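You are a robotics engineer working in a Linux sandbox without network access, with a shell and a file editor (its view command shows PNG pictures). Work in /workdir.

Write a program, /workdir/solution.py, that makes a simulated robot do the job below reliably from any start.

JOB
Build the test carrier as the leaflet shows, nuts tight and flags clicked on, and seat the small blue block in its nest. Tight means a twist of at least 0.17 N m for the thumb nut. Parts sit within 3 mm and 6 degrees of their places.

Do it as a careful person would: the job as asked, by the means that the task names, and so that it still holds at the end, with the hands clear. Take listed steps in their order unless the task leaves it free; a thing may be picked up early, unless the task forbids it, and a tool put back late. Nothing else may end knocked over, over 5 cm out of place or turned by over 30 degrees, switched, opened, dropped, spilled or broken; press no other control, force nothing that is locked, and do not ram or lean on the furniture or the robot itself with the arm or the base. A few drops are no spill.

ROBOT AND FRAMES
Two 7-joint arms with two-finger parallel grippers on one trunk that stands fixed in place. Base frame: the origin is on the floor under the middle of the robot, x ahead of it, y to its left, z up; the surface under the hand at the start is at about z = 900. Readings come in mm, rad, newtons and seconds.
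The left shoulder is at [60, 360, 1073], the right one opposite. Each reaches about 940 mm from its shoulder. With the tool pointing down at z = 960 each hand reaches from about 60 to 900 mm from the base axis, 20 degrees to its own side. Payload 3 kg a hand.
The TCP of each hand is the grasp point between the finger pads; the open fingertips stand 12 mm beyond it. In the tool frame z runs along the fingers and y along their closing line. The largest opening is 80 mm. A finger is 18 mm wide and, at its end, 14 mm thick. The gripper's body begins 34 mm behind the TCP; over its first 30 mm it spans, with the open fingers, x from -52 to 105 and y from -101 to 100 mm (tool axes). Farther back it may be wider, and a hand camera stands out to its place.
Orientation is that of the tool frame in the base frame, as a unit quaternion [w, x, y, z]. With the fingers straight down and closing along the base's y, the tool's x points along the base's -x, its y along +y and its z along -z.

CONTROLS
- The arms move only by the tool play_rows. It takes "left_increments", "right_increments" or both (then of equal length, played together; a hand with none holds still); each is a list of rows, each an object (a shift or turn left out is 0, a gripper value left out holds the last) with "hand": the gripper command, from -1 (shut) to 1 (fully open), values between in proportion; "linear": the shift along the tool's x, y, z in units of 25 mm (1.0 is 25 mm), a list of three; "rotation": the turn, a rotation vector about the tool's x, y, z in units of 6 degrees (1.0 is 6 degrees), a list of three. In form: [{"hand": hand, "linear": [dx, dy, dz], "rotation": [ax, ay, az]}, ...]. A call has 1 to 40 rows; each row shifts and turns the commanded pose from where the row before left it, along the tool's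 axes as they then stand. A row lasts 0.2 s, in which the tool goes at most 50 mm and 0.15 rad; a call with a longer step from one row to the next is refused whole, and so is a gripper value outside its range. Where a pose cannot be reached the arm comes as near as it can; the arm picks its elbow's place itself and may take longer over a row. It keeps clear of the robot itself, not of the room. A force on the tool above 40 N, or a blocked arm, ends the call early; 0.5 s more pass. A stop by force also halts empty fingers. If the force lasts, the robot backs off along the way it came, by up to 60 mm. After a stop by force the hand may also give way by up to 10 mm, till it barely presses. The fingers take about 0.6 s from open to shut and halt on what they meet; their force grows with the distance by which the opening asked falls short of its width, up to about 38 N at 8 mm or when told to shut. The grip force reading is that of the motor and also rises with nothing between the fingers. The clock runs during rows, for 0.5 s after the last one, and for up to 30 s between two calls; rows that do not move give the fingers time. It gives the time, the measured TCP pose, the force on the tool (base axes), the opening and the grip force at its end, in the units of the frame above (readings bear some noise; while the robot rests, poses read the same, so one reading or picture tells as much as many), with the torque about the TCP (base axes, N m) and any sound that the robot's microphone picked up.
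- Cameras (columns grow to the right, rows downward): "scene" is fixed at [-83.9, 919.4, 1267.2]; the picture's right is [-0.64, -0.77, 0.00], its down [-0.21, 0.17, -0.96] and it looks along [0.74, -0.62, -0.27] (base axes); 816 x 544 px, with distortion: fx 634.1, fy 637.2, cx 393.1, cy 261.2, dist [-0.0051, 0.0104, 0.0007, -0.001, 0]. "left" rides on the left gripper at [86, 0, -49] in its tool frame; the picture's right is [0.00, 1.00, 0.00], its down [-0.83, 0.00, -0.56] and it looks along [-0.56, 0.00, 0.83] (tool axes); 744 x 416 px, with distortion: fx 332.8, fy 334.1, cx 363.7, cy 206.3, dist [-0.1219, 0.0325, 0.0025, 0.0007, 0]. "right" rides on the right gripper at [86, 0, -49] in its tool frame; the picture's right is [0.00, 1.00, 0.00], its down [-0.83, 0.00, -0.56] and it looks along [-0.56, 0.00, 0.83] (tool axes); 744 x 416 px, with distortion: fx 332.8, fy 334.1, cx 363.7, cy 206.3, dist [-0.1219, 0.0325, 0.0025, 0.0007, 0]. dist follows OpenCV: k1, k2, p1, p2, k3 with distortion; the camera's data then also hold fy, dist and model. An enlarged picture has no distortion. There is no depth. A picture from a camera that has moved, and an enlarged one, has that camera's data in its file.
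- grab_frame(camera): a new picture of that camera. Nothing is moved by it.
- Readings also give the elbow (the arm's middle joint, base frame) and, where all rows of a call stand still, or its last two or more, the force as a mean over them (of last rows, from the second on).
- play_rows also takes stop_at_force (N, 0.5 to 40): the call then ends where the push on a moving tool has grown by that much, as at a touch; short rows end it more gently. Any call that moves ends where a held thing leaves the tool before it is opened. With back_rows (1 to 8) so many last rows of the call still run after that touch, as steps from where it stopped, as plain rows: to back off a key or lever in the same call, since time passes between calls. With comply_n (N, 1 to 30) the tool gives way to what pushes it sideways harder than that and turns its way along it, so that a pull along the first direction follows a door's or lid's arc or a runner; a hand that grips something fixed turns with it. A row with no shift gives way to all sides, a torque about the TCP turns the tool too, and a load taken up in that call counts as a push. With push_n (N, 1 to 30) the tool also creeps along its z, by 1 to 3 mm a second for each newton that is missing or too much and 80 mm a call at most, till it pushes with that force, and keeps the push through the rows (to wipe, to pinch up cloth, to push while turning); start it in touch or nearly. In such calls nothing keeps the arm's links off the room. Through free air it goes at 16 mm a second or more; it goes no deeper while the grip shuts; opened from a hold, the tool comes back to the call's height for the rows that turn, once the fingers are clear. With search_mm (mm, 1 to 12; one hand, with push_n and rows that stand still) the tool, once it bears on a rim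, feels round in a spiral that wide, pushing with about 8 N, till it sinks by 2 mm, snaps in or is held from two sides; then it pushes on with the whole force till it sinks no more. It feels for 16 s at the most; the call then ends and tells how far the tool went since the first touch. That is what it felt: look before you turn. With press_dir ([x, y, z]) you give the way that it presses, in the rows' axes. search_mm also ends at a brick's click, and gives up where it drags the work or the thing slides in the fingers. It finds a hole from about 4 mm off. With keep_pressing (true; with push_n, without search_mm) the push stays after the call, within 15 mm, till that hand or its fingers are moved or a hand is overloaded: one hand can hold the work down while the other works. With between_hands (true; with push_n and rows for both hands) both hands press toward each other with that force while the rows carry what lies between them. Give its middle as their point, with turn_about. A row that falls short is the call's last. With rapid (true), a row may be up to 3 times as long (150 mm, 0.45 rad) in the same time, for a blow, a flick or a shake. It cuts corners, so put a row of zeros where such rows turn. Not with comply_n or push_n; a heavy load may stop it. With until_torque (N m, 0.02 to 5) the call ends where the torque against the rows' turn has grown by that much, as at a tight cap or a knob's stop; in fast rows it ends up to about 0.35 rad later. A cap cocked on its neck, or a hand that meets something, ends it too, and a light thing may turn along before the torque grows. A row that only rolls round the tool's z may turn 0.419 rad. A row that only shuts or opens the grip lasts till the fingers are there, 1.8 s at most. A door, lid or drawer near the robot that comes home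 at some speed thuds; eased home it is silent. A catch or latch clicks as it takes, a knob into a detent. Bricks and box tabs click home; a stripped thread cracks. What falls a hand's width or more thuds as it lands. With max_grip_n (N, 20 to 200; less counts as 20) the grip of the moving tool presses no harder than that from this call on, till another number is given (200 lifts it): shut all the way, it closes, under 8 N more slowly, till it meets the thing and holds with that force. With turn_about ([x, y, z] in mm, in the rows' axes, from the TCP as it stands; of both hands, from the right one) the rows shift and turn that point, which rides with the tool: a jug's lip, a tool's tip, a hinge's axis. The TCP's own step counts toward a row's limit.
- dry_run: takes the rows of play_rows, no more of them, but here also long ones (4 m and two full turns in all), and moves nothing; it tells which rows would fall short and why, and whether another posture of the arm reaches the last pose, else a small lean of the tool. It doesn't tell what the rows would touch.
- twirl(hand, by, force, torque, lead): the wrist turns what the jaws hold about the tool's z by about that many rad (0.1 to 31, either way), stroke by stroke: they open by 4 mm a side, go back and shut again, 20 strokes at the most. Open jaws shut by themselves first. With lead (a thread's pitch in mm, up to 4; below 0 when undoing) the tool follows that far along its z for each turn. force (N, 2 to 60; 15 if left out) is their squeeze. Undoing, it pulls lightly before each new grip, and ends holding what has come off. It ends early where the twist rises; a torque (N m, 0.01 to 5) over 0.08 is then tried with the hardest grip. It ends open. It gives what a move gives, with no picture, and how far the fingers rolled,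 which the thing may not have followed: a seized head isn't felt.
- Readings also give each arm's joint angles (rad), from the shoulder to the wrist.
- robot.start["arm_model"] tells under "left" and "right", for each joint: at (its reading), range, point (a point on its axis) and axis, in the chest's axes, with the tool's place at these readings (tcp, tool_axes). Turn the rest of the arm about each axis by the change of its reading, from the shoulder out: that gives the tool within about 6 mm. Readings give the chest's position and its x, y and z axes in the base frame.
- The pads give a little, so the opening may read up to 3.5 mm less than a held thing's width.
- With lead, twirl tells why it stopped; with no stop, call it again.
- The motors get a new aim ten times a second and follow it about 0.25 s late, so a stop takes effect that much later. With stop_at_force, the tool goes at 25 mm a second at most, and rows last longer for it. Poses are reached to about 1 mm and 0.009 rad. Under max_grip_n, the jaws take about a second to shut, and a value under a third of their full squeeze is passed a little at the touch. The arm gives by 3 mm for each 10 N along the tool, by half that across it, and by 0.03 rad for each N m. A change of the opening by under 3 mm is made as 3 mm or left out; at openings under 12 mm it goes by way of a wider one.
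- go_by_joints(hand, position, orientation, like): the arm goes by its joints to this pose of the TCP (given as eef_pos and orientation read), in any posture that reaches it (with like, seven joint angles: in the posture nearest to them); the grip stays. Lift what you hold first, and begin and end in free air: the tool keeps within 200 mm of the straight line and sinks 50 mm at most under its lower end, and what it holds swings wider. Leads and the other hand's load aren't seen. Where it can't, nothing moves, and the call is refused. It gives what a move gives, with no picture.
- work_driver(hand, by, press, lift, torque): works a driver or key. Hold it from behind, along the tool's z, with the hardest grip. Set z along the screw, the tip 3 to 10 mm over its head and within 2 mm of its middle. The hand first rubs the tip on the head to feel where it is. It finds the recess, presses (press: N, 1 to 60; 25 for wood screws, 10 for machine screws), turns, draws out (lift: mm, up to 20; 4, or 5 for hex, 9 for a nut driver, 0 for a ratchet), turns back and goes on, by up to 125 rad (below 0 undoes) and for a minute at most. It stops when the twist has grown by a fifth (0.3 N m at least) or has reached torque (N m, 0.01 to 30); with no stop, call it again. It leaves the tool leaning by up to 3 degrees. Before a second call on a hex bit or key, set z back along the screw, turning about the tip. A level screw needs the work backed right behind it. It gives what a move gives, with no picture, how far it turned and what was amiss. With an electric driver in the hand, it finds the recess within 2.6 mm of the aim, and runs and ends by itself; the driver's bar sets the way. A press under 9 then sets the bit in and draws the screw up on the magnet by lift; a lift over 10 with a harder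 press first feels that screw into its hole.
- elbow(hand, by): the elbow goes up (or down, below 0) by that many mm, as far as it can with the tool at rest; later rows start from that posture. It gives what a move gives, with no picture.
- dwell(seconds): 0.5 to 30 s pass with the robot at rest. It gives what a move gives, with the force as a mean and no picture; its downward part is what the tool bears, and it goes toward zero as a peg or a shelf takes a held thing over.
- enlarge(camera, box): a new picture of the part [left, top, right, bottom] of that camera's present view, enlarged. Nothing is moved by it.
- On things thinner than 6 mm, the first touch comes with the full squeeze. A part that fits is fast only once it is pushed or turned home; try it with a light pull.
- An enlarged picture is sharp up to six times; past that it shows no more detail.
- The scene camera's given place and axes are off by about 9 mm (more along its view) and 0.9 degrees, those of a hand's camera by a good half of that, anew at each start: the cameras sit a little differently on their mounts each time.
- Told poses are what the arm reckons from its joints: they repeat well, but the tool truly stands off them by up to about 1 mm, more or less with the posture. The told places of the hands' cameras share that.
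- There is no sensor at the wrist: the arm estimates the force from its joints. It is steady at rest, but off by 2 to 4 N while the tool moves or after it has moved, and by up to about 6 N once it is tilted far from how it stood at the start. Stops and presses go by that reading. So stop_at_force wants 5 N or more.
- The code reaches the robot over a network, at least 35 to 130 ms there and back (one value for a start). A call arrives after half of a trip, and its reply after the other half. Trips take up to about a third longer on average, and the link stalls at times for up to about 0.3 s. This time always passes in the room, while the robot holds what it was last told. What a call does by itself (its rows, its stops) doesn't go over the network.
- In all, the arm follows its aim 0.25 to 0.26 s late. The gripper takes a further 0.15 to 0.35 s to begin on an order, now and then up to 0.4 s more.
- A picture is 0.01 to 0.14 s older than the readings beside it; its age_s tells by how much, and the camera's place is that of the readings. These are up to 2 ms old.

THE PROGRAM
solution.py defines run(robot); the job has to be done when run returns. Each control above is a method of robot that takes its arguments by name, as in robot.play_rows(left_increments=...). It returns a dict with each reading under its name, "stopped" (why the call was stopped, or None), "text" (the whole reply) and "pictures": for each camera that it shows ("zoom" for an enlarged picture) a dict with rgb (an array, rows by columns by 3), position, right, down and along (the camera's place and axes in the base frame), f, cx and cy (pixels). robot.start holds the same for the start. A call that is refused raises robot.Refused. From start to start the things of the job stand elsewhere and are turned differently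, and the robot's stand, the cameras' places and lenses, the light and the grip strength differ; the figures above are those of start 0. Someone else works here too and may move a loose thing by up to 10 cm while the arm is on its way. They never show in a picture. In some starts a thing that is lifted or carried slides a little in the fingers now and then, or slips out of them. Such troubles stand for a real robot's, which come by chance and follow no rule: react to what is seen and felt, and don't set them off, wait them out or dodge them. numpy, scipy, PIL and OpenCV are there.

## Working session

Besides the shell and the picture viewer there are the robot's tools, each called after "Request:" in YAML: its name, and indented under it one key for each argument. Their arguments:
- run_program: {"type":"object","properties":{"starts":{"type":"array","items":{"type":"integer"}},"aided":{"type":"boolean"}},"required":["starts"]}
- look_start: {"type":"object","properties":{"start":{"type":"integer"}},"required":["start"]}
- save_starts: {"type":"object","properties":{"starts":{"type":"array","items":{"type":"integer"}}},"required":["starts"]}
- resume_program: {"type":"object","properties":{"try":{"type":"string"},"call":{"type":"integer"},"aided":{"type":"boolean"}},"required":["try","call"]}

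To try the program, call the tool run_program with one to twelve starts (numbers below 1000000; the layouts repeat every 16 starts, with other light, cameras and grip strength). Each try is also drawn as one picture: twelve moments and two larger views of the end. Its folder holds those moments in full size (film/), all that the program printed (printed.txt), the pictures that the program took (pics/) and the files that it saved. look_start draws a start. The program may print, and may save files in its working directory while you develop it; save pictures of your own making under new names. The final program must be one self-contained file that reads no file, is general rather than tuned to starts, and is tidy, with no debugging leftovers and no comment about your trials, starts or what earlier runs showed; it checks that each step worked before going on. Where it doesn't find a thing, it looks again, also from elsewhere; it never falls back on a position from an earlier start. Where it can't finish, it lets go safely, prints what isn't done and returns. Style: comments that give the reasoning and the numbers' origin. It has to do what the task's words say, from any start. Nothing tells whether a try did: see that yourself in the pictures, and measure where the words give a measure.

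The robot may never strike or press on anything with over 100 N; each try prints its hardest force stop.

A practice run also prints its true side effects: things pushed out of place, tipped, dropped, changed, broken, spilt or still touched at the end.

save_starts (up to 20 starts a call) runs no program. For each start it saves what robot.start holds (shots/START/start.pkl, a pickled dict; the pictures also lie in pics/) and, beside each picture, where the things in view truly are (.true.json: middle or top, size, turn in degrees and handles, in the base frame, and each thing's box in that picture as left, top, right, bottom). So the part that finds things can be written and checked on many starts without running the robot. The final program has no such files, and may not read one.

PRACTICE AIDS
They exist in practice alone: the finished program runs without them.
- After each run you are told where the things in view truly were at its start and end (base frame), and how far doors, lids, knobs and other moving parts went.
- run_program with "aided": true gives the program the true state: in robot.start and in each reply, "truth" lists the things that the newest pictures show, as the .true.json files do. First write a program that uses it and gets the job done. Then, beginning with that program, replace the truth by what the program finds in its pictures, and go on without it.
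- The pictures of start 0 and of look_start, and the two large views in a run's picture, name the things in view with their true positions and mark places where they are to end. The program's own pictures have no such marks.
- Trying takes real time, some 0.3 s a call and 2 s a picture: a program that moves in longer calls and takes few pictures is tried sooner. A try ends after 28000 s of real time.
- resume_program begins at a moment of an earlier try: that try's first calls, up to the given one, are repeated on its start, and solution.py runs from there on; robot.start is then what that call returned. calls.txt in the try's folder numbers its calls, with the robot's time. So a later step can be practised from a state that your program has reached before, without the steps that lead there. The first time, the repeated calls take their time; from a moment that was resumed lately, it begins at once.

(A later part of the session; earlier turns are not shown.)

```bash
cd /workdir; cat src/50_plan.py; cat dev/hook.py
```

```text
# ------------------------------------------------------------------------------------ planning

CARRY = COUNTER + 100      # a carried part's underside: over the bar's cups and the carrier's nuts
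OVER_ALL = COUNTER + 340   # a hand this high clears the leaflet and the bottles
GRASP_PLAY, RELEASE_PLAY = 15, 9   # the fingers open this much wider than the part
AMPLE = 7.0                # room that leaves nothing to wish for
RELAY = 40.0               # the cost of setting a part down to grasp it anew
FLAT_VIEW = -12            # with the tool tilted lower, a part and its seat are seen ever flatter
# How far the tool can tilt close to the counter, till the camera or the plug would touch it.
TILT_RANGES = (-32, 55), (-24, 50), (-16, 45)
TILTS = 0, 12, -12, 24, -24, 36, 45, 55   # those that are tried first


class Grip(NamedTuple):
    """How a part is held: the pads close on its width at height over its underside, with the
    line that lies depth beyond the TCP, at one of the offsets along the part's x. At a pinch
    they may grip spare mm higher, and askew by skew degrees, which turns the part as they close."""
    width: float
    height: float
    depth: float
    spare: float
    offsets: tuple = (0,)
    skew: float = 8


# Parts are held as deep as the fingertips may go when the part is home, so that they can slide a
# little without falling. The puck is held by its nest, off the middle so that the fingers miss its pins.
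GRIPS = {
    BRACKET: Grip(28, 2.5, 5.5, 4.5, (0, 22, -22, 44, -44), 12),
    SPACER: Grip(18, 10.5, 6, 5),
    PUCK: Grip(54.6, 17.5, 5.5, 4, (17, -17)),
    WASHER: Grip(18, 1.5, 5, 4),
    NUT: Grip(25, 20.5, 5.5, 4),
    FLAG: Grip(15, 18.5, 5, 6),
    BLOCK: Grip(45, 39.5, 5, 4, (0, 13, -13), 28),
}


class Seat(NamedTuple):
    """Where a part goes: a pose on its base. It meets its stud, pin or nest at mouth mm over that
    pose, and may be let go at any of the heights in slides, to slide the rest of the way."""
    shape: Shape
    base: Thing
    local: np.ndarray
    mouth: float
    slides: tuple = (0,)

    @property
    def pose(self):
        return self.base.pose @ self.local

    def claim(self, part):
        """Takes a part that has been found in this seat as being there. Only a nut can be lower."""
        off = inverse(self.pose) @ part.pose
        yaw = heading(off[:, 0])
        skew = wrap(yaw, self.shape.period) if self.shape.period else 0
        if part.is_upright() and np.hypot(*off[:2, 3]) < 3 and off[2, 3] < 2.5 and abs(skew) < 6:
            sunk = min(0.0, off[2, 3]) * (self.shape is NUT)
            part.put(self.pose @ shift(z=sunk) @ turn('z', yaw - skew), self.base)


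def tilt_of(held):
    """How far the tool has to tilt for a part that it holds at this pose to stand upright."""
    return heading((-held[2, 2], held[0, 2]))


def effort(arm, tool):
    """What speaks against a pose: a nearly straight arm feels badly, and a long roll takes time."""
    roll = abs(arm.numbers(tool)[3] - arm.numbers(arm.pose)[3])
    return 0.2 * max(0.0, arm.stretch(tool) - 675) + 0.01 * roll


def squeeze(room):
    """What speaks against a pose with so little room."""
    return 2.5 * max(0.0, AMPLE - room) + 10 * max(0.0, -room)


def cheapest(options, *further_costs):
    """Of options (cost, choice), the choice whose cost plus further costs is least, with that sum.
    The further costs are dear to work out, so choices that cannot win are passed over."""
    best, least = None, np.inf
    for total, choice in sorted(options, key=lambda option: option[0]):
        for further_cost in further_costs:
            if total < least:
                total += further_cost(choice)
        if total < least:
            best, least = choice, total
    return best, least


def plan_placing(arm, held, seat, cloud):
    """For a part that sits in the hand at pose held: by how much to turn it about its seat's axis
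    and how far over the seat to let go (None if there is no way), and what that costs."""
    aiming = 0.6 * max(0.0, FLAT_VIEW - tilt_of(held)) ** 2 if seat.mouth else 0.0
    if aiming > 2 * RELAY:
        return None, np.inf
    width, rise = GRIPS[seat.shape].width, CARRY - seat.pose[2, 3]
    tools = {yaw: seat.pose @ turn('z', yaw) @ inverse(held) for yaw in range(0, 360, seat.shape.period or 15)}

    def tightness(choice):
        way = [raised(tools[choice[0]], z) for z in (choice[1], (choice[1] + rise) / 2, rise)]
        room = arm.room(way, width + RELEASE_PLAY, cloud)
        if room > SCANT:
            room = min(room, arm.room(way[:1], width - 1, cloud))
        return squeeze(room) if room > SCANT else np.inf

    costs = {yaw: aiming + effort(arm, raised(tool, rise)) for yaw, tool in tools.items()}
    return cheapest([(costs[yaw] + 0.4 * (slide - seat.slides[0]), (yaw, slide))
                     for yaw in tools for slide in seat.slides], tightness)


def is_alike_all_round(part):
    return not part.shape.period and abs(part.pose[2, 2]) > 0.9


def grip_of(part, by_ends):
    """A part that lies close along something can only be taken by its ends, and laid in the open."""
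    length = part.shape.height
    return Grip(length, length / 2, 5, 0, (0, 7, -7)) if by_ends else GRIPS[part.shape]


class Grasp:
    """A way to take a part. Its bends say how it departs from the plain grasp from straight above:
    offset along the part, skew, tilt about the closing line, lean across it, a shallower hold,
    a wider opening, and a step aside on the way up, as from under the leaflet. At a yaw of 90 or
    270, a lying part is taken by its ends."""
    COSTS = np.array([0.25, 0.8, 0.35, 1.2, 1.5, 0.3, 0.3])   # for each mm or degree of a bend
    STRIDES = np.array([8, 6, 8, 5, 2, 4, 25])                # telling changes of the bends

    def __init__(self, arm, part, yaw, bends):
        by_ends = part.is_lying() and yaw % 180 > 0
        self.grip = grip = grip_of(part, by_ends)
        most = np.array([max(4, *grip.offsets), grip.skew, 60, 14, grip.spare, 80 - GRASP_PLAY - grip.width, 60])
        least = np.array([*-most[:4], -8 * (part.is_lying() and not by_ends), -8, -most[6]])
        self.arm, self.part, self.yaw, self.bends = arm, part, yaw, np.clip(bends, least, most)
        offset, skew, tilt, lean, shallow, wider, self.aside = self.bends
        self.opening = grip.width + GRASP_PLAY + wider
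        line = part.pose @ turn('z', yaw) @ shift(offset, 0, grip.height + shallow) @ turn('z', -90 * by_ends)
        line = line @ turn('y', heading(line[2, 2::-2]))   # from above, also if the part lies on its side
        self.pinch = apply(inverse(part.pose), line[:3, 3])
        tool = line @ turn('z', skew + 90 * by_ends) @ turn('x', lean) @ turn('y', tilt)
        tool = tool @ DOWN @ shift(z=-grip.depth)
        # A thin part that lies on the counter itself is taken with the very tips.
        tips = min(pad.lowest(tool) for pad in fingers(round(self.opening)).solids)
        self.tool = raised(tool, np.clip(COUNTER + 1.2 - tips, 0, max(0.0, FINGERTIP - grip.depth - shallow)))
        self.needs_tips = part.points()[:, 2].max() < COUNTER + 7
        # The way up: first straight, till the fingertips are clear of the part's place.
        step = self.aside * unit(self.tool[:2, 1])
        rise = max(60, CARRY - min(solid.lowest(part.pose) for solid in part.shape.solids))
        stops = [(0, 0), (0, 16)] + [(0.5, 26), (1, 36)] * bool(self.aside)
        self.lifts = [shift(*(share * step), z) for share, z in stops + [(1, 55), (1, rise)]]
        self.way = [lift @ self.tool for lift in self.lifts]
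        self.price = np.abs(self.bends) @ self.COSTS + effort(arm, self.way[-1])
        if is_alike_all_round(part):   # then a skew is only another yaw
            self.price -= abs(skew) * self.COSTS[1]
        self.room, self.cost = -np.inf, np.inf

    def weigh(self, everything, others, hopeless=-15.0):
        """Works out the room and the cost among all things, and all others than the part."""
        self.room = self.arm.room(self.way, self.opening, everything, hopeless)
        if self.room >= hopeless:
            self.room = min(self.room, self.arm.room(self.way[:1], self.grip.width, others, hopeless))
            for lift in self.lifts[2:4] if self.aside else ():
                self.room = min(self.room, others.gap(self.part.shape.solids, lift @ self.part.pose) - 3)
        self.cost = self.price + squeeze(self.room)
        return self

    def improved(self, clouds, tries, chance):
        """The best grasp that so many small changes at random lead to."""
        best = self
        for _ in range(tries):
            change = chance.normal(size=7) * self.STRIDES * (chance.random(7) < 0.4) * chance.uniform(0.1, 1)
            bends = np.where(chance.random(7) < 0.1, 0, best.bends + change)   # some bends prove needless
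            other, hopeless = Grasp(self.arm, self.part, self.yaw, bends), min(best.room, AMPLE) - 4
            if other.price < best.cost and other.weigh(*clouds, hopeless).cost < best.cost and other.room >= hopeless:
                best = other
        return best


def clouds_for(part, things):
    return Cloud(things, part.pose), Cloud([thing for thing in things if thing is not part], part.pose)


def plan_grasp(arms, part, seat, things, failed=(), thorough=True, by_ends=False):
    """The best grasp of a part (None if there is no room for any), and its cost. If it may be, it
    is one that takes the part straight to its seat, or else one that can set it down upright.
    Grasps like those that have failed are shunned."""
    grip, clouds, onward_costs = grip_of(part, by_ends), clouds_for(part, things), {}
    at_seat = seat and Cloud([thing for thing in things if thing is not part], seat.pose)

    def onward(grasp):
        kind = grasp.arm, grasp.yaw * (not is_alike_all_round(part)), *grasp.bends[:5].round()
        if kind not in onward_costs:
            held = inverse(grasp.tool) @ part.pose
            relay = RELAY + 2 * abs(tilt_of(held) - np.clip(tilt_of(held), *TILT_RANGES[0]))
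            direct = plan_placing(grasp.arm, held, seat, at_seat)[1] if seat and part.pose[2, 2] > 0.7 else np.inf
            onward_costs[kind] = min(direct, relay)
        return onward_costs[kind]

    def handicap(grasp):   # changing arms takes time
        alike = [other.arm is grasp.arm and np.abs(other.tool - grasp.tool)[:3, :3].max() < 0.4 for other in failed]
        return 4 * (grasp.arm is not arms[0]) + 20 * sum(alike)

    def seeds(lean, wider):
        yaws = range(90 * by_ends, 360, 15 if is_alike_all_round(part) else part.shape.period or 180)
        return [Grasp(arm, part, yaw, (offset, 0, tilt, lean, shallow, wider, 0))
                for arm, yaw, offset, shallow in itertools.product(arms, yaws, grip.offsets, (0, grip.spare - 1))
                for tilt in TILTS]

    def tightness(grasp):
        return squeeze(grasp.room) if grasp.weigh(*clouds).room > SCANT else np.inf

    pool = seeds(0, 0)
    best, cost = cheapest([(grasp.price + handicap(grasp), grasp) for grasp in pool], tightness, onward)
    if thorough and not (best and best.room > AMPLE - 2):
        # Where it is tight, many grasps are bent a little, and the more promising ones further.
        if not best:
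            pool += [grasp.weigh(*clouds) for lean in (-10, 10) for grasp in seeds(lean, -7)]
        pool = sorted(pool, key=lambda grasp: grasp.cost + handicap(grasp))[:60]
        chance = np.random.default_rng(len(failed))
        for count, tries in ((24, 20), (10, 40), (5, 80), (3, 150)):
            pool.sort(key=lambda grasp: grasp.cost + handicap(grasp) + onward(grasp))
            pool = [grasp.improved(clouds, tries, chance) for grasp in pool[:count]]
        pool = [grasp for grasp in pool + [best] if grasp and grasp.room > SCANT]
        best, cost = cheapest([(grasp.cost + handicap(grasp), grasp) for grasp in pool], onward)
    if thorough and not best and part.is_lying() and not by_ends:
        return plan_grasp(arms, part, seat, things, failed, by_ends=True)
    return best, cost


def ways_to_stand(part):
    """The ways to set down a part that is in a hand: by how many degrees it falls short of
    standing upright, and the pose in the tool frame of the level spot under it and the fingers."""
    tilts = {np.clip(tilt_of(part.local), *limits) for limits in TILT_RANGES}
    for tool in [inverse(part.local)] + [turn('y', tilt) @ DOWN for tilt in tilts]:
        pose = tool @ part.local
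        points = apply(pose, part.shape.points)
        foot = min(points[:, 2].min(), *(pad.lowest(tool) - 3 for pad in fingers(0).solids))
        if min(solid.lowest(tool) for solid in HAND) > foot + 2:
            spot = shift(*points[:, :2].mean(0), foot) @ turn('z', heading(pose[:, 0]))
            yield np.degrees(np.arccos(min(1.0, pose[2, 2]))), inverse(tool) @ spot


def regrasp_cost(arms, shape, pose, seat, others):
    """What speaks against a place from which a part is to be grasped. A plain grasp costs up to 10."""
    there = Thing(shape, pose)
    cost = plan_grasp(arms, there, seat, others + [there], thorough=False)[1] - RELAY * (seat is None)
    return np.clip(cost - 10, 0, 10 * RELAY)


def plan_staging(arms, part, seat, others, places, bounds):
    """Where and how to set down a part that is in a hand, so that it can be grasped well from
    there: the tool's pose, and by how many degrees the part then falls short of standing upright."""
    arm, shape, cloud = part.on, part.shape, Cloud(others)
    obstacles, footprint = KDTree(np.vstack([cloud.points[:2].T, bounds])), shape.points[::len(shape.points) // 60]
    ways, options = list(ways_to_stand(part)), []
    for number, place in enumerate(places):
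        spot = shift(*place, COUNTER) @ turn('z', 37 * number)   # each place is tried with another turn
        if (gap := obstacles.query(apply(spot, footprint)[:, :2])[0].min()) > 12:
            cost = 0.3 * max(0, 70 - gap) + 0.02 * apart(spot, part.pose)
            options += [(cost + 2 * short, spot, short, held) for short, held in ways]

    def feasible():
        for cost, spot, short, held in sorted(options, key=lambda option: option[0]):
            placing, more = plan_placing(arm, held, Seat(shape, Thing(None, spot), np.eye(4), 0), cloud)
            if placing:
                yield cost + more, (spot, spot @ turn('z', placing[0]) @ inverse(held), short)

    best, _ = cheapest(itertools.islice(feasible(), 40), lambda way: regrasp_cost(arms, shape, way[0], seat, others))
    if not best:
        raise Trouble(f'there is no room to set the {shape.name} down')
    return best[1:]


def plan_drag(arms, part, seat, others):
    """How to draw a part into the open with the shut fingertips pressed on it: the arm, the
    tool's pose where it touches the part, and the shift. None if there is no way."""
    shape, cloud, points = part.shape, Cloud(others), part.points()
    under = shift(*part.middle()[:2], COUNTER) @ turn('z', heading(part.pose[:, 1]) - 90)
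    outline = Solid(under, np.abs(apply(inverse(under), points)).max(0) + (0, 0, 500), is_alike_all_round(part))
    counter, obstacles = cv2.convexHull(cloud.points[:2].T), cloud.points.T[outline.distance(cloud.points.T) < 110]
    if shape.is_flat:   # it comes to lie flat, even if it leans on something now
        rest, spots = under, apply(part.pose, [(offset, 0, shape.height) for offset in GRIPS[shape].offsets])
    else:
        rest, spots = part.pose, [(*under[:2, 3], points[:, 2].max())]
    presses = []
    for arm, spot, aside, yaw, tilt in itertools.product(arms, spots, (0, 7, -7), range(0, 360, 15), TILTS):
        tool = shift(*spot) @ turn('z', heading(under[:, 0]) + yaw) @ shift(aside) @ turn('y', tilt)
        tool = tool @ DOWN @ shift(8 * np.sign(tilt), 0, -FINGERTIP)   # the tips' lowest edge
        if (room := arm.room([raised(tool, z) for z in (0, 50, 100)], 2, cloud)) > SCANT:
            cost = 0.35 * abs(tilt) + 0.25 * apart(shift(*spot), under) + 2 * abs(aside)
            presses.append((cost + squeeze(room) + effort(arm, tool), (arm, tool)))
    presses = sorted(presses, key=lambda press: press[0])[:60]

    def tightness(way, press):
        stops = [shift(*(share * way)) @ raised(press[1], z) for share, z in ((0.5, 0), (1, 0), (1, 100))]
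        room = press[0].room(stops, 2, cloud)
        return squeeze(room) if room > SCANT else np.inf

    def feasible():
        for distance, angle in itertools.product((40, 60, 80, 100), range(0, 360, 15)):
            way = distance * (under @ turn('z', angle))[:3, 0]
            gaps = [outline.distance(obstacles - way * share).min(initial=15) for share in np.linspace(0, 1, 11)]
            # It may rub along what it touches now, but must not run into anything or leave the counter.
            is_free = np.all(gaps >= np.minimum(np.maximum.accumulate(gaps), 3) - 1) and gaps[-1] > -1.5
            if is_free and cv2.pointPolygonTest(counter, (under[:3, 3] + way)[:2], False) > 0:
                press, cost = cheapest(presses, functools.partial(tightness, way))
                if press:
                    yield cost + 0.2 * distance - gaps[-1], (*press, shift(*way))

    return cheapest(feasible(), lambda drag: regrasp_cost(arms, shape, drag[2] @ rest, seat, others))[0]


def routes(arm, start, goal):
    """Ways between two poses, the shortest first: straight, higher up, or by a place nearer the
    robot, where the hand does its turning."""
    first, last = arm.numbers(start), arm.numbers(goal)
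    ways = [[goal]]
    for z in (max(first[2], last[2]), CARRY + 90, OVER_ALL):
        up, over = raised(start, z - first[2]), raised(goal, z - last[2])
        ways.append([up, over, goal])
        for x, y in itertools.product((600, 480, 360), (-150, 0, 150, 300)):
            turning = [arm.pose_of(np.r_[x, y * arm.outward, z, ends[3:]]) for ends in (first, last)]
            ways += [turning + [goal], turning + [over, goal], [up] + turning + [goal]]
    return sorted(ways, key=lambda way: sum(np.linalg.norm((b - a)[:3, 3]) for a, b in zip([start] + way, way)))


def plan_route(arm, goal, things):
    """Poses that lead to the goal clear of everything, or None if there is no way. Out of a
    corner, the hand first goes back the way it came."""
    cloud = Cloud([thing for thing in things if thing.on is not arm])
    loads = [thing for thing in things if thing.on is arm]
    opening = arm.opening if loads else 80

    def gap(tool):
        of_loads = [cloud.gap(load.shape.solids, tool @ load.local) for load in loads]
        return min(*arm.gaps(tool, opening, cloud), *of_loads)

    # A route cannot have more reserve than its ends, nor a much wider gap near them.
    reserve = min(arm.reserve(arm.pose), arm.reserve(goal)) - 2
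    ends = [(end[:3, 3], gap(end) - 2) for end in (arm.pose, goal)]

    def is_free(tool, wanted):
        allowed = [least + 0.05 * np.linalg.norm(tool[:3, 3] - place) for place, least in ends]
        return arm.reserve(tool) >= min(wanted, reserve) and gap(tool) >= min(wanted, *allowed)

    def is_clear(way, wanted):
        return all(is_free(tool, wanted) for a, b in itertools.pairwise(way) for tool in arm.between(a, b, 15, 8))

    for retreat, wanted in itertools.product(([arm.pose], [arm.pose] + arm.way_back), (12, 4)):
        if is_clear(retreat, wanted):
            for route in routes(arm, retreat[-1], goal):
                if is_clear(retreat[-1:] + route, wanted):
                    return retreat[1:] + route
    return None


def plan_look(arm, point, height, slant, things, avoid=()):
    """A tool pose at this height from which the camera looks at the point, about so many degrees
    off the vertical, past the things if it can, and not from the side of any of the poses to
    avoid; None if there is none."""
    options = []
    for yaw, tilt in itertools.product(range(0, 360, 15), (20, 10, 0, -10, -20)):
        tool = shift(z=height) @ turn('z', yaw) @ turn('y', tilt) @ DOWN
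        eye = tool @ arm.camera.local
        spot = eye[:3, 3] + eye[:3, 2] * (point[2] - eye[2, 3]) / eye[2, 2]
        tool = shift(*(point - spot)) @ tool
        if all(tool[:3, 1] @ other[:3, 1] < 0.5 for other in avoid):
            options.append((0.2 * abs(CAMERA_SLANT - tilt - slant) + effort(arm, tool), tool))
    cloud = Cloud(things)

    def cover(tool):
        return 5 * sum(thing.hides(point[None], apply(tool, arm.camera.local[:3, 3]), -1)[0] for thing in things)

    return cheapest(options, cover, lambda tool: 0.0 if arm.room([tool], 80, cloud) > 12 else np.inf)[0]




# ======================================================================= DEV HOOK (not in the final program)
import warnings as _w; _w.filterwarnings("ignore",message="Gimbal")
import time as _time, pickle as _pickle, os as _os, traceback as _tb
np.set_printoptions(precision=2, suppress=True, linewidth=200)
class _D: quiet=False; job=None; n=0; shots=[]; truth=None; calls=0; t0=_time.time(); log=None; fits=[]; robot=None
def _log(*a):
    if _D.log is None: _D.log=open('log.txt','w')
    print(*a,file=_D.log,flush=True)
def _desc(T): return np.r_[T[:3,3],Rotation.from_matrix(T[:3,:3]).as_euler('ZYX',degrees=True)].round(1)
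def _delta(T): return np.r_[T[:3,3],np.degrees(Rotation.from_matrix(T[:3,:3]).as_rotvec())].round(2)
_call0=Arm.call
def _call(self,control,**k):
    t=_time.time(); _D.calls+=1; h=self.side
    try: r=_call0(self,control,**k)
    except Trouble as e:
        _log('  #%d %s %s RAISED %s'%(_D.calls,h[0],control,e),self.numbers(self.pose).round(1),'w',self.opening,self.readings.get('stopped')); raise
    if control=='enlarge': _D.reply=r; return r
    rows=k.get(h+'_increments',[]); hand=[x['hand'] for x in rows if 'hand' in x]
    extra=[l for l in r['text'].split('\n') if not l.startswith(('clock','left_','right_','chest','left joints','right joints','stops so far','truth')) and l.strip()]
    _log('  #%d t%.0f %s %s n%d%s%s'%(_D.calls,r['clock'],h[0],control[:5],len(rows),' hand%.0f'%((hand[0]+1)*40) if hand else '',' stop%g'%k['stop_at_force'] if 'stop_at_force' in k else ''),self.numbers(self.pose).round(1),'F',r[h+'_ft_force'],'w',r[h+'_width'],'J',np.round(r[h+'_joint angles'],1)[:3].tolist(),'sw %.0f'%np.linalg.norm(self.links(self.pose)[1][1]-r[h+'_elbow']),'(%.0fs)'%(_time.time()-t),' | '.join(extra)[:300])
    return r
Arm.call=_call
_NAMES={'jig':'belt jig','bracket':'belt bracket','puck':'carrier puck','spacer':'spacer','washer':'washer','block':'small block','thumb nut':'thumb nut','flag':'sensor flag'}
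_look0=Arm.look
def _look(self):
    v=_look0(self); r=_D.reply; p=r['pictures']['zoom']
    v.rgb=p['rgb']; v.n=_D.n; _D.n+=1; v.truth=r.get('truth')
    state=[(t.shape.name,t.pose.copy(),t.on is self) for t in _D.job.things]
    _pickle.dump(dict(pic={k:p[k] for k in('rgb','f','cx','cy')},tool=self.pose,mount=self.camera.local.copy(),opening=self.opening,side=self.side,truth=v.truth,things=state),open('view%03d.pkl'%v.n,'wb'))
    _log('  #%d look %d'%(_D.calls,v.n),self.side,*[l for l in r['text'].split('\n') if 'heard' in l])
    return v
Arm.look=_look
def _err(view,thing):
    c=[t for t in (view.truth or []) if t['name']==_NAMES.get(thing.shape.name)]
    if not c: return ''
    mid=apply(thing.pose,(0,0,thing.shape.height/2)); t=min(c,key=lambda t:np.linalg.norm(t['centre']-mid))
    return 'ERR %s yaw %.1f truetilt %s'%((mid-t['centre']).round(1),wrap(heading(thing.pose[:,0])-t['yaw'],thing.shape.period or 1e-6),t.get('tilt'))
def _draw(view,things,others):
    im=cv2.resize((255*(view.rgb[...,::-1]/255.)**0.7).astype(np.uint8),None,fx=2,fy=2,interpolation=cv2.INTER_CUBIC)
    for t in things:
        P=view.visible_edges(t,others)[0] if t.shape.name!='fingers' else apply(t.pose,t.shape.edges[:,:3])
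        if len(P):
            for u in view.project(P)[0]: cv2.circle(im,(int((u[0]+.5)*32-8),int((u[1]+.5)*32-8)),14,(0,255,0),-1,cv2.LINE_AA,4)
    cv2.imwrite('o%03d.jpg'%view.n,im)
_fit0=fit
def fit(sightings,freedom,reaches,others=()):
    m=_fit0(sightings,freedom,reaches,others)
    if not _D.quiet and 0<len(sightings)<=3 and hasattr(sightings[0][0],'n'):
        v=sightings[0][0]
        _log('     fit v%d %.2f'%(v.n,m),*['%s %s %s;'%(t.shape.name,_desc(t.pose),_err(v,t)) for t in dict.fromkeys(t for _,t in sightings) if t.shape.name!='fingers'])
        v.drawn=getattr(v,'drawn',set())|{t for _,t in sightings}; _draw(v,v.drawn,others)
    return m
def _wrap(owner,name,after=None):
    f=getattr(owner,name)
    def g(self,*a,**k):
        _log('>',name,*[x.shape.name for x in a if hasattr(x,'shape') and isinstance(x.shape,Shape)][:1],'[%.0f real, %.0f cpu]'%(_time.time()-_D.t0,_time.process_time()))
        r=f(self,*a,**k)
        if after: after(self,r,*a)
        return r
    setattr(owner,name,g)
def _after_survey(job,r):
    for t in job.things: _log('    thing',t.shape.name,_desc(t.pose)[:4])
def _after_cal(job,r,views): _log('    cal %.2f'%r,_desc(job.jig.pose)[:4],*[(a.side,_delta(inverse(nominal_mount())@a.camera.local)) for a in job.arms])
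def _after_grasp(job,g,*a): _log('    grasp',g.arm.side,'yaw',g.yaw,'bends',g.bends.round(1),'room %.1f cost %.1f'%(g.room,g.cost))
def _after_reloc(job,r,part,*a): _log('    found',part.shape.name,_desc(part.pose),'truth',[(t['centre'],t['yaw'],t.get('tilt')) for t in (_D.reply.get('truth') or []) if t['name']==_NAMES.get(part.shape.name)])
_fh0=Job.find_hold
def _fh(self,view,part,guesses=()):
    exp=part.local; _D.quiet=True; m=_fh0(self,view,part,guesses); _D.quiet=False; L=shift(z=GRIPS[part.shape].depth)
    _log('    hold v%d %.2f'%(view.n,m),'moved',_delta(inverse(L)@part.local@inverse(exp)@L),_desc(part.pose),_err(view,part)); view.drawn=getattr(view,'drawn',set())|{part}; _draw(view,view.drawn,self.things)
    return m
Job.find_hold=_fh
def _quiet(owner,name):
    f=getattr(owner,name)
    def g(self,*a,**k):
        q=_D.quiet; _D.quiet=True
        try: return f(self,*a,**k)
        finally: _D.quiet=q
    setattr(owner,name,g)
_quiet(Overhead,'find')
_re0=Job.recheck
def _re(self,views,place,*a):
    q=_D.quiet; _D.quiet=True; before={t:t.pose for t in self.things}; r=_re0(self,views,place,*a); _D.quiet=q
    near=[t for t in self.things if t.on is None and apart(t.pose,place)<130+t.shape.radius]
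    _log('    recheck v%d'%views[0].n,*['%s %s;'%(t.shape.name,'MISSING' if t in r else '%.1f'%apart(t.pose,before[t])) for t in near],*[_err(views[0],t) for t in near if apart(t.pose,place)<6]); _draw(views[0],near,self.things)
    return r
Job.recheck=_re
for _n,_a in dict(survey=_after_survey,calibrate=_after_cal,search=None,relocate=_after_reloc,relocate_jig=None,drag=None,click_on=None,choose_grasp=_after_grasp,pick=None,place=None,set_aside=None,inspect=None,tighten=None,ease_past=None).items(): _wrap(Job,_n,_a)
_init0=Job.__init__
def _init(self,robot): _init0(self,robot); _D.job=self
Job.__init__=_init
_print0=print
def print(*a,**k):
    _print0(*a,**k)
    if 'file' not in k: _log('!!!',*a)
_run0=run
def run(robot):
    try: _run0(robot)
    except Exception: print(_tb.format_exc())
    _log('END [%.0f real, %.0f cpu]'%(_time.time()-_D.t0,_time.process_time()))
```

```bash
cd /workdir; cat src/10_base.py; ls; ls -d tries/* runs/* 2>/dev/null | tail -20
```

```text
"""Builds the leaflet's test carrier on the belt jig and seats the blue block in its nest.

Every thing on the counter is known by its shape alone. The hand cameras survey the counter,
and the shapes are found and fitted in their pictures. For each part the program then plans a
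grasp that keeps the hand clear, looks again from close by, lifts the part, measures how it sits
in the fingers and where it has to go, lowers it by feel and checks the result in a new picture.

Lengths are in mm and angles in degrees, unless noted. A pose is a 4 x 4 matrix.
"""
import contextlib
import functools
import itertools
from typing import NamedTuple

import cv2
import numpy as np
from scipy.ndimage import binary_erosion, gaussian_filter1d, maximum_filter
from scipy.spatial import KDTree
from scipy.spatial.transform import Rotation

COUNTER = 900.0   # height of the work surface


class Trouble(Exception):
    """A step has not worked; the text says what was seen or felt."""


class Slip(Trouble):
    """A part has left the fingers."""


class Gone(Trouble):
    """A thing has been looked for everywhere in vain."""


# ------------------------------------------------------------------------------------ geometry

def shift(x=0.0, y=0.0, z=0.0):
    pose = np.eye(4)
    pose[:3, 3] = x, y, z
    return pose


def turn(axis, angle):
    i, j = {'x': (1, 2), 'y': (2, 0), 'z': (0, 1)}[axis]
    pose = np.eye(4)
    pose[i, i] = pose[j, j] = np.cos(np.radians(angle))
    pose[j, i] = np.sin(np.radians(angle))
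    pose[i, j] = -pose[j, i]
    return pose


def twist(step):
    """The pose of a small shift (first three entries) and rotation vector (last three, rad)."""
    pose = shift(*step[:3])
    pose[:3, :3] = Rotation.from_rotvec(step[3:]).as_matrix()
    return pose


def inverse(pose):
    back = np.eye(4)
    back[:3, :3] = pose[:3, :3].T
    back[:3, 3] = -pose[:3, 3] @ pose[:3, :3]
    return back


def apply(pose, points):
    return np.asarray(points, float) @ pose[:3, :3].T + pose[:3, 3]


def unit(vectors):
    return vectors / np.maximum(np.linalg.norm(vectors, axis=-1, keepdims=True), 1e-9)


def heading(vector):
    return np.degrees(np.arctan2(vector[1], vector[0]))


def wrap(angle, period=360):
    return (angle + period / 2) % period - period / 2


def raised(pose, height):
    return shift(z=height) @ pose


def apart(a, b):
    """Distance between two poses as seen from above."""
    return np.linalg.norm(a[:2, 3] - b[:2, 3])


class Solid:
    """A box or a cylinder (about its z), given by the pose of its middle and its half sizes."""

    def __init__(self, pose, half, is_round=False):
        self.pose, self.half, self.is_round = pose, np.array(half, float), is_round
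        self.back = inverse(pose)
        reach = np.abs(pose[:3, :3]) @ self.half[:, None]
        self.bounds = pose[:3, 3:] - reach, pose[:3, 3:] + reach

    def distance(self, points):
        """Distance of each point from the surface, negative inside."""
        local = np.abs(apply(self.back, points))
        if self.is_round:
            local = np.stack([np.hypot(local[:, 0], local[:, 1]), local[:, 2]], 1) - self.half[1:]
        else:
            local = local - self.half
        return np.linalg.norm(np.maximum(local, 0), axis=1) + np.minimum(local.max(1), 0)

    def lowest(self, pose):
        """Height of the lowest corner when the solid's owner is at this pose."""
        row = (pose @ self.pose)[2]
        return row[3] - np.abs(row[:3]) @ self.half

    def hides(self, points, eye, grow):
        """Which points the solid, grown by so much all round, hides from the eye."""
        start, half = apply(self.back, points), self.half + grow
        ray = apply(self.back, eye) - start + 1e-9
        low, high = (-half - start) / ray, (half - start) / ray
        enter, leave = np.minimum(low, high).max(1), np.maximum(low, high).min(1)
        if self.is_round:
            square = (ray[:, :2] ** 2).sum(1)
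            middle = -(ray[:, :2] * start[:, :2]).sum(1) / square
            chord = middle ** 2 - ((start[:, :2] ** 2).sum(1) - half[0] ** 2) / square
            chord = np.sqrt(np.maximum(chord, 0))
            enter, leave = np.maximum(enter, middle - chord), np.minimum(leave, middle + chord)
        return np.maximum(enter, 0) < np.minimum(leave, 1)

    def surface(self, step):
        """Points all over the surface, about a step apart."""
        ticks = [np.linspace(-h, h, int(np.ceil(2 * h / step)) + 1) for h in self.half]
        grid = np.stack(np.meshgrid(*ticks), -1).reshape(-1, 3)
        grid = grid[(np.abs(grid) >= self.half - 1e-6).any(1)]
        if self.is_round:
            grid[:, :2] = unit(grid[:, :2]) * np.abs(grid[:, :2]).max(1, keepdims=True)
        return apply(self.pose, grid)


def box(x, y, z, frame=np.eye(4)):
    """A box between the given pairs of limits."""
    limits = np.array([x, y, z], float)
    return Solid(frame @ shift(*limits.mean(1)), np.ptp(limits, axis=1) / 2)


def cylinder(radius, z, x=0.0, y=0.0):
    return Solid(shift(x, y, np.mean(z)), (radius, radius, np.ptp(z) / 2), True)


__pycache__
build.sh
dev
lay.py
pics
runs
shots
solution.py
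src
start0
runs/037_start113
runs/037_start114
runs/037_start115
runs/038_start106
runs/039_start106
runs/040_start106
runs/041_start106
runs/042_start106
runs/043_start1072
runs/043_start1074
runs/043_start1075
runs/043_start1076
runs/043_start1077
runs/043_start1078
runs/043_start1079
runs/043_start1082
runs/043_start1084
runs/043_start1087
runs/043_start1090
runs/043_start1094
```

```bash
cd /workdir; cat dev/lg.sh; grep -n "RAISED\|!!!" runs/043_start1076/log.txt | cut -c1-330 | head -20; grep -l "go_by" runs/04*/log.txt runs/03*/log.txt | head -30
```

```text
#!/bin/sh
# lg.sh RUN from-pattern to-pattern
awk -v a="$2" -v b="$3" 'index($0,a){p=1} p{print} p&&b!=""&&index($0,b){exit}' runs/$1/log.txt | sed 's/stopped in row \([0-9]*\) ([a-z]* hand): the force on the tool changed by as much.*/STOP(force) row \1/; s/play_ //; s/  */ /g; s/\[ /[/g; s/ truetilt/ tt/g' | cut -c1-${W:-200}
139:!!! Setback: the spacer has moved.
282:  #157 l go_by_joints RAISED the robot has refused a call (it found no way there; nothing moved) [ 342.2  520.3 1309.5   15.2    0.2   -0. ] w 16.7 None
283:!!! Setback: the robot has refused a call (it found no way there; nothing moved).
286:  #159 l go_by_joints RAISED the robot has refused a call (it found no way there; nothing moved) [ 340.5  520.1 1310.5   15.1    0.2   -0. ] w 16.7 None
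287:!!! Setback: the robot has refused a call (it found no way there; nothing moved).
290:  #161 l go_by_joints RAISED the robot has refused a call (it found no way there; nothing moved) [ 340.   520.7 1309.9   15.5   -0.2   -0.2] w 16.7 None
291:!!! Setback: the robot has refused a call (it found no way there; nothing moved).
294:  #163 l go_by_joints RAISED the robot has refused a call (it found no way there; nothing moved) [ 339.6  519.5 1309.6   15.3   -0.1    0.1] w 16.7 None
295:!!! Setback: the robot has refused a call (it found no way there; nothing moved).
298:  #165 l go_by_joints RAISED the robot has refused a call (it found no way there; nothing moved) [ 339.6  519.5 1309.6   15.3   -0.1    0.1] w 16.7 None
299:!!! Setback: the robot has refused a call (it found no way there; nothing moved).
302:  #167 l go_by_joints RAISED the robot has refused a call (it found no way there; nothing moved) [ 340.4  520.3 1310.5   15.3   -0.1    0.1] w 16.7 None
303:!!! Setback: the robot has refused a call (it found no way there; nothing moved).
306:  #169 l go_by_joints RAISED the robot has refused a call (it found no way there; nothing moved) [ 340.2  520.2 1309.9   15.3    0.2   -0.3] w 16.7 None
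307:!!! Setback: the robot has refused a call (it found no way there; nothing moved).
310:  #171 l go_by_joints RAISED the robot has refused a call (it found no way there; nothing moved) [ 340.1  520.2 1309.8   15.3   -0.1    0.1] w 16.7 None
311:!!! Setback: the robot has refused a call (it found no way there; nothing moved).
314:  #173 l go_by_joints RAISED the robot has refused a call (it found no way there; nothing moved) [ 340.1  520.1 1309.9   15.3   -0.1    0.1] w 16.7 None
315:!!! Setback: the robot has refused a call (it found no way there; nothing moved).
318:  #175 l go_by_joints RAISED the robot has refused a call (it found no way there; nothing moved) [ 339.8  519.8 1310.4   15.3    0.2   -0.2] w 16.7 None
runs/043_start1075/log.txt
runs/043_start1076/log.txt
runs/031_start1030/log.txt
runs/031_start1031/log.txt
runs/031_start1032/log.txt
runs/031_start1036/log.txt
runs/034_start1049/log.txt
runs/036_start1064/log.txt
```

```bash
cd /workdir; n=$(grep -n "RAISED" runs/043_start1076/log.txt | head -1 | cut -d: -f1); sed -n "$((n-45)),$((n+3))p" runs/043_start1076/log.txt | cut -c1-200
```

```text
  #128 t271 l play_ n8 [ 602.7  207.5 1026.   -27.5   -0.8    2. ] F [-0.7, 0.8, -0.6] w 54.7 J [-1.0, 0.3, 1.3] sw 71 (5s) 
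  #129 look 39 left
    hold v39 0.91 moved [-1.01 -0.05  0.51 -0.04 -1.51  0.08] [ 603.4  188.6 1000.2   91.7    1.5    0.2] ERR [-0.6 -1.1 -0.8] yaw -0.3 truetilt 1
     fit v39 0.94 jig [603.5 191.2 899.7  92.1  -0.   -0. ] ERR [-0.5  0.2  0.2] yaw 0.1 truetilt 0; bracket [603.5 190.2 923.5  92.   -0.   -0. ] ERR [-0.5 -0.8  0. ] yaw 0.0 truetilt 0;
  #130 t273 l play_ n6 [ 602.6  208.6 1001.7  -27.1    0.8    2.2] F [-0.7, -0.6, 0.4] w 54.7 J [-0.9, 0.3, 1.2] sw 81 (5s) 
  #131 t275 l play_ n3 [602.4 210.4 999.8 -27.3   0.8   2.2] F [-0.5, -0.6, -0.3] w 54.7 J [-0.9, 0.3, 1.2] sw 80 (2s) 
  #132 t275 l play_ n1 stop12 [602.3 210.1 998.7 -27.3   0.8   2.2] F [-0.6, -0.6, 0.0] w 54.7 J [-0.9, 0.3, 1.2] sw 82 (1s) 
> ease_past puck [501 real, 46 cpu]
  #133 t281 l play_ n24 [602.5 209.5 996.  -27.2   0.5   2.4] F [-0.5, -1.2, 0.0] w 54.7 J [-0.9, 0.3, 1.2] sw 82 (10s) 
  #134 t286 l play_ n24 [602.6 208.9 993.6 -26.9   0.4   2.2] F [-0.9, -2.7, -1.1] w 54.7 J [-0.9, 0.3, 1.2] sw 82 (12s) 
  #135 t288 l play_ n4 [602.4 209.1 991.3 -26.9   0.4   2.2] F [1.2, -2.9, -1.4] w 54.7 J [-0.9, 0.3, 1.2] sw 82 (4s) 
  #136 look 40 left
    hold v40 0.91 moved [-0.03 -0.    0.12 -0.15 -0.91  0.06] [603.4 190.3 965.3  92.3   1.2  -0.1] ERR [-0.6 -1.4 -0.7] yaw 0.3 truetilt 0
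  #137 t290 l play_ n3 stop12 [602.5 208.4 981.1 -27.    1.5   2.1] F [-0.3, -5.6, -0.5] w 54.7 J [-0.8, 0.3, 1.1] sw 86 (4s) 
> ease_past puck [534 real, 46 cpu]
  #138 t295 l play_ n24 [602.9 208.6 978.9 -27.3   1.4   2. ] F [-0.1, -5.3, -0.7] w 54.7 J [-0.8, 0.3, 1.2] sw 91 (14s) 
  #139 t300 l play_ n24 [602.3 208.4 976.  -26.8   1.3   2.1] F [-0.9, -3.6, -1.8] w 54.7 J [-0.8, 0.3, 1.1] sw 90 (14s) 
  #140 t302 l play_ n4 [602.6 208.4 973.8 -26.8   1.2   2.1] F [-1.1, -2.9, 0.1] w 54.7 J [-0.8, 0.3, 1.1] sw 90 (4s) 
  #141 look 41 left
    hold v41 0.87 moved [ 0.09 -0.03  0.03 -0.03 -0.32 -0.1 ] [603.6 190.  947.6  92.5   0.7  -0.1] ERR [-0.4 -0.9 -1.4] yaw -0.5 truetilt 1
  #142 t303 l play_ n1 stop10 [602.7 208.4 971.9 -26.8   1.3   2.2] F [-0.9, -2.7, 0.5] w 54.7 J [-0.8, 0.3, 1.1] sw 92 (4s) 
  #143 t304 l play_ n1 hand64 [602.4 210.1 971.  -26.9   1.6   1.8] F [-1.5, -0.1, 0.6] w 63.6 J [-0.8, 0.4, 1.1] sw 92 (3s) 
  #144 t306 l play_ n6 [ 602.4  209.5 1026.1  -27.     1.7    1.9] F [0.3, -1.5, -0.4] w 63.6 J [-0.9, 0.3, 1.3] sw 69 (3s) 
> inspect puck [581 real, 47 cpu]
  #145 look 42 left
     fit v42 0.98 jig [603.3 191.5 900.   92.1  -0.   -0. ] ERR [-0.7  0.5  0.5] yaw 0.1 truetilt 0; bracket [603.4 190.3 923.8  92.   -0.   -0. ] ERR [-0.6 -0.7  0.3] yaw 0.0 truetilt 0;
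     fit v42 0.87 puck [603.3 191.9 944.3  92.3   0.2   0.3] ERR [-0.6  0.9 -0.7] yaw 0.3 truetilt 0;
> pick washer [585 real, 47 cpu]
> choose_grasp washer [585 real, 47 cpu]
    grasp left yaw 165 bends [0 0 0 0 0 0 0] room 8.2 cost 0.1
  #146 t308 l play_ n7 hand33 [ 463.9  114.7 1006.4  -17.9   -0.2    0. ] F [1.0, -1.1, 0.2] w 32.7 J [-1.5, 0.3, 2.0] sw 91 (3s) 
  #147 look 43 left
    recheck v43 jig 1.1; flag 2.8; washer rail 0.8; washer 0.3; washer 0.2; ERR [-0.2  0.4  0.5] yaw -0.0 truetilt 0
  #148 t310 l play_ n3 hand33 [ 464.   114.7 1006.4  -17.9   -0.2    0. ] F [1.0, -1.2, 0.3] w 32.7 J [-1.5, 0.3, 2.0] sw 91 (1s) 
  #149 t313 l play_ n15 stop10 [463.5 114.3 935.1 -17.8  -0.2   0. ] F [0.3, -0.9, 0.8] w 32.7 J [-1.2, 0.0, 1.8] sw 16 (5s) 
  #150 look 44 left
     fit v44 0.83 washer [463.7 114.3 912.8 100.9  -0.   -0. ] ERR [-0.3  1.3  0.3] yaw -0.0 truetilt 0;
  #151 t315 l play_ n3 [463.6 114.1 935.4 -17.8  -0.2   0. ] F [0.3, -1.2, 0.7] w 32.7 J [-1.2, 0.1, 1.8] sw 16 (2s) 
  #152 t316 l play_ n4 stop10 [464.5 114.1 918.8 -17.7   0.1   0.2] F [-1.2, -0.3, 1.4] w 32.7 J [-1.3, -0.1, 1.8] sw 38 (3s) 
  #153 t317 l play_ n1 hand0 [464.3 113.6 918.9 -17.6   0.1   0.2] F [-1.2, -0.4, 0.9] w 16.9 J [-1.3, -0.1, 1.8] sw 38 (2s) 
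  #154 t322 l play_ n19 stop15 [ 464.   113.7 1006.9  -17.6    0.1    0.2] F [0.2, 0.0, -1.3] w 16.9 J [-1.4, 0.3, 2.0] sw 95 (9s) 
  #155 look 45 left
    hold v45 0.94 moved [-0.09 -0.11 -0.13 -0.28  1.04  0.  ] [ 463.9  113.7 1000.5  101.    -1.    -0.8] ERR [-0.1  0.6  0. ] yaw -0.0 truetilt 1
> place washer [621 real, 47 cpu]
  #156 t326 l play_ n18 [ 342.2  520.3 1309.5   15.2    0.2   -0. ] F [-0.9, -0.7, 0.4] w 16.7 J [-2.4, 1.0, 2.5] sw 254 (8s) 
  #157 l go_by_joints RAISED the robot has refused a call (it found no way there; nothing moved) [ 342.2  520.3 1309.5   15.2    0.2   -0. ] w 16.7 None
!!! Setback: the robot has refused a call (it found no way there; nothing moved).
> place washer [630 real, 48 cpu]
  #158 t327 l play_ n3 [ 340.5  520.1 1310.5   15.1    0.2   -0. ] F [-0.1, -0.7, -0.2] w 16.7 J [-2.4, 1.0, 2.6] sw 255 (2s) 
```

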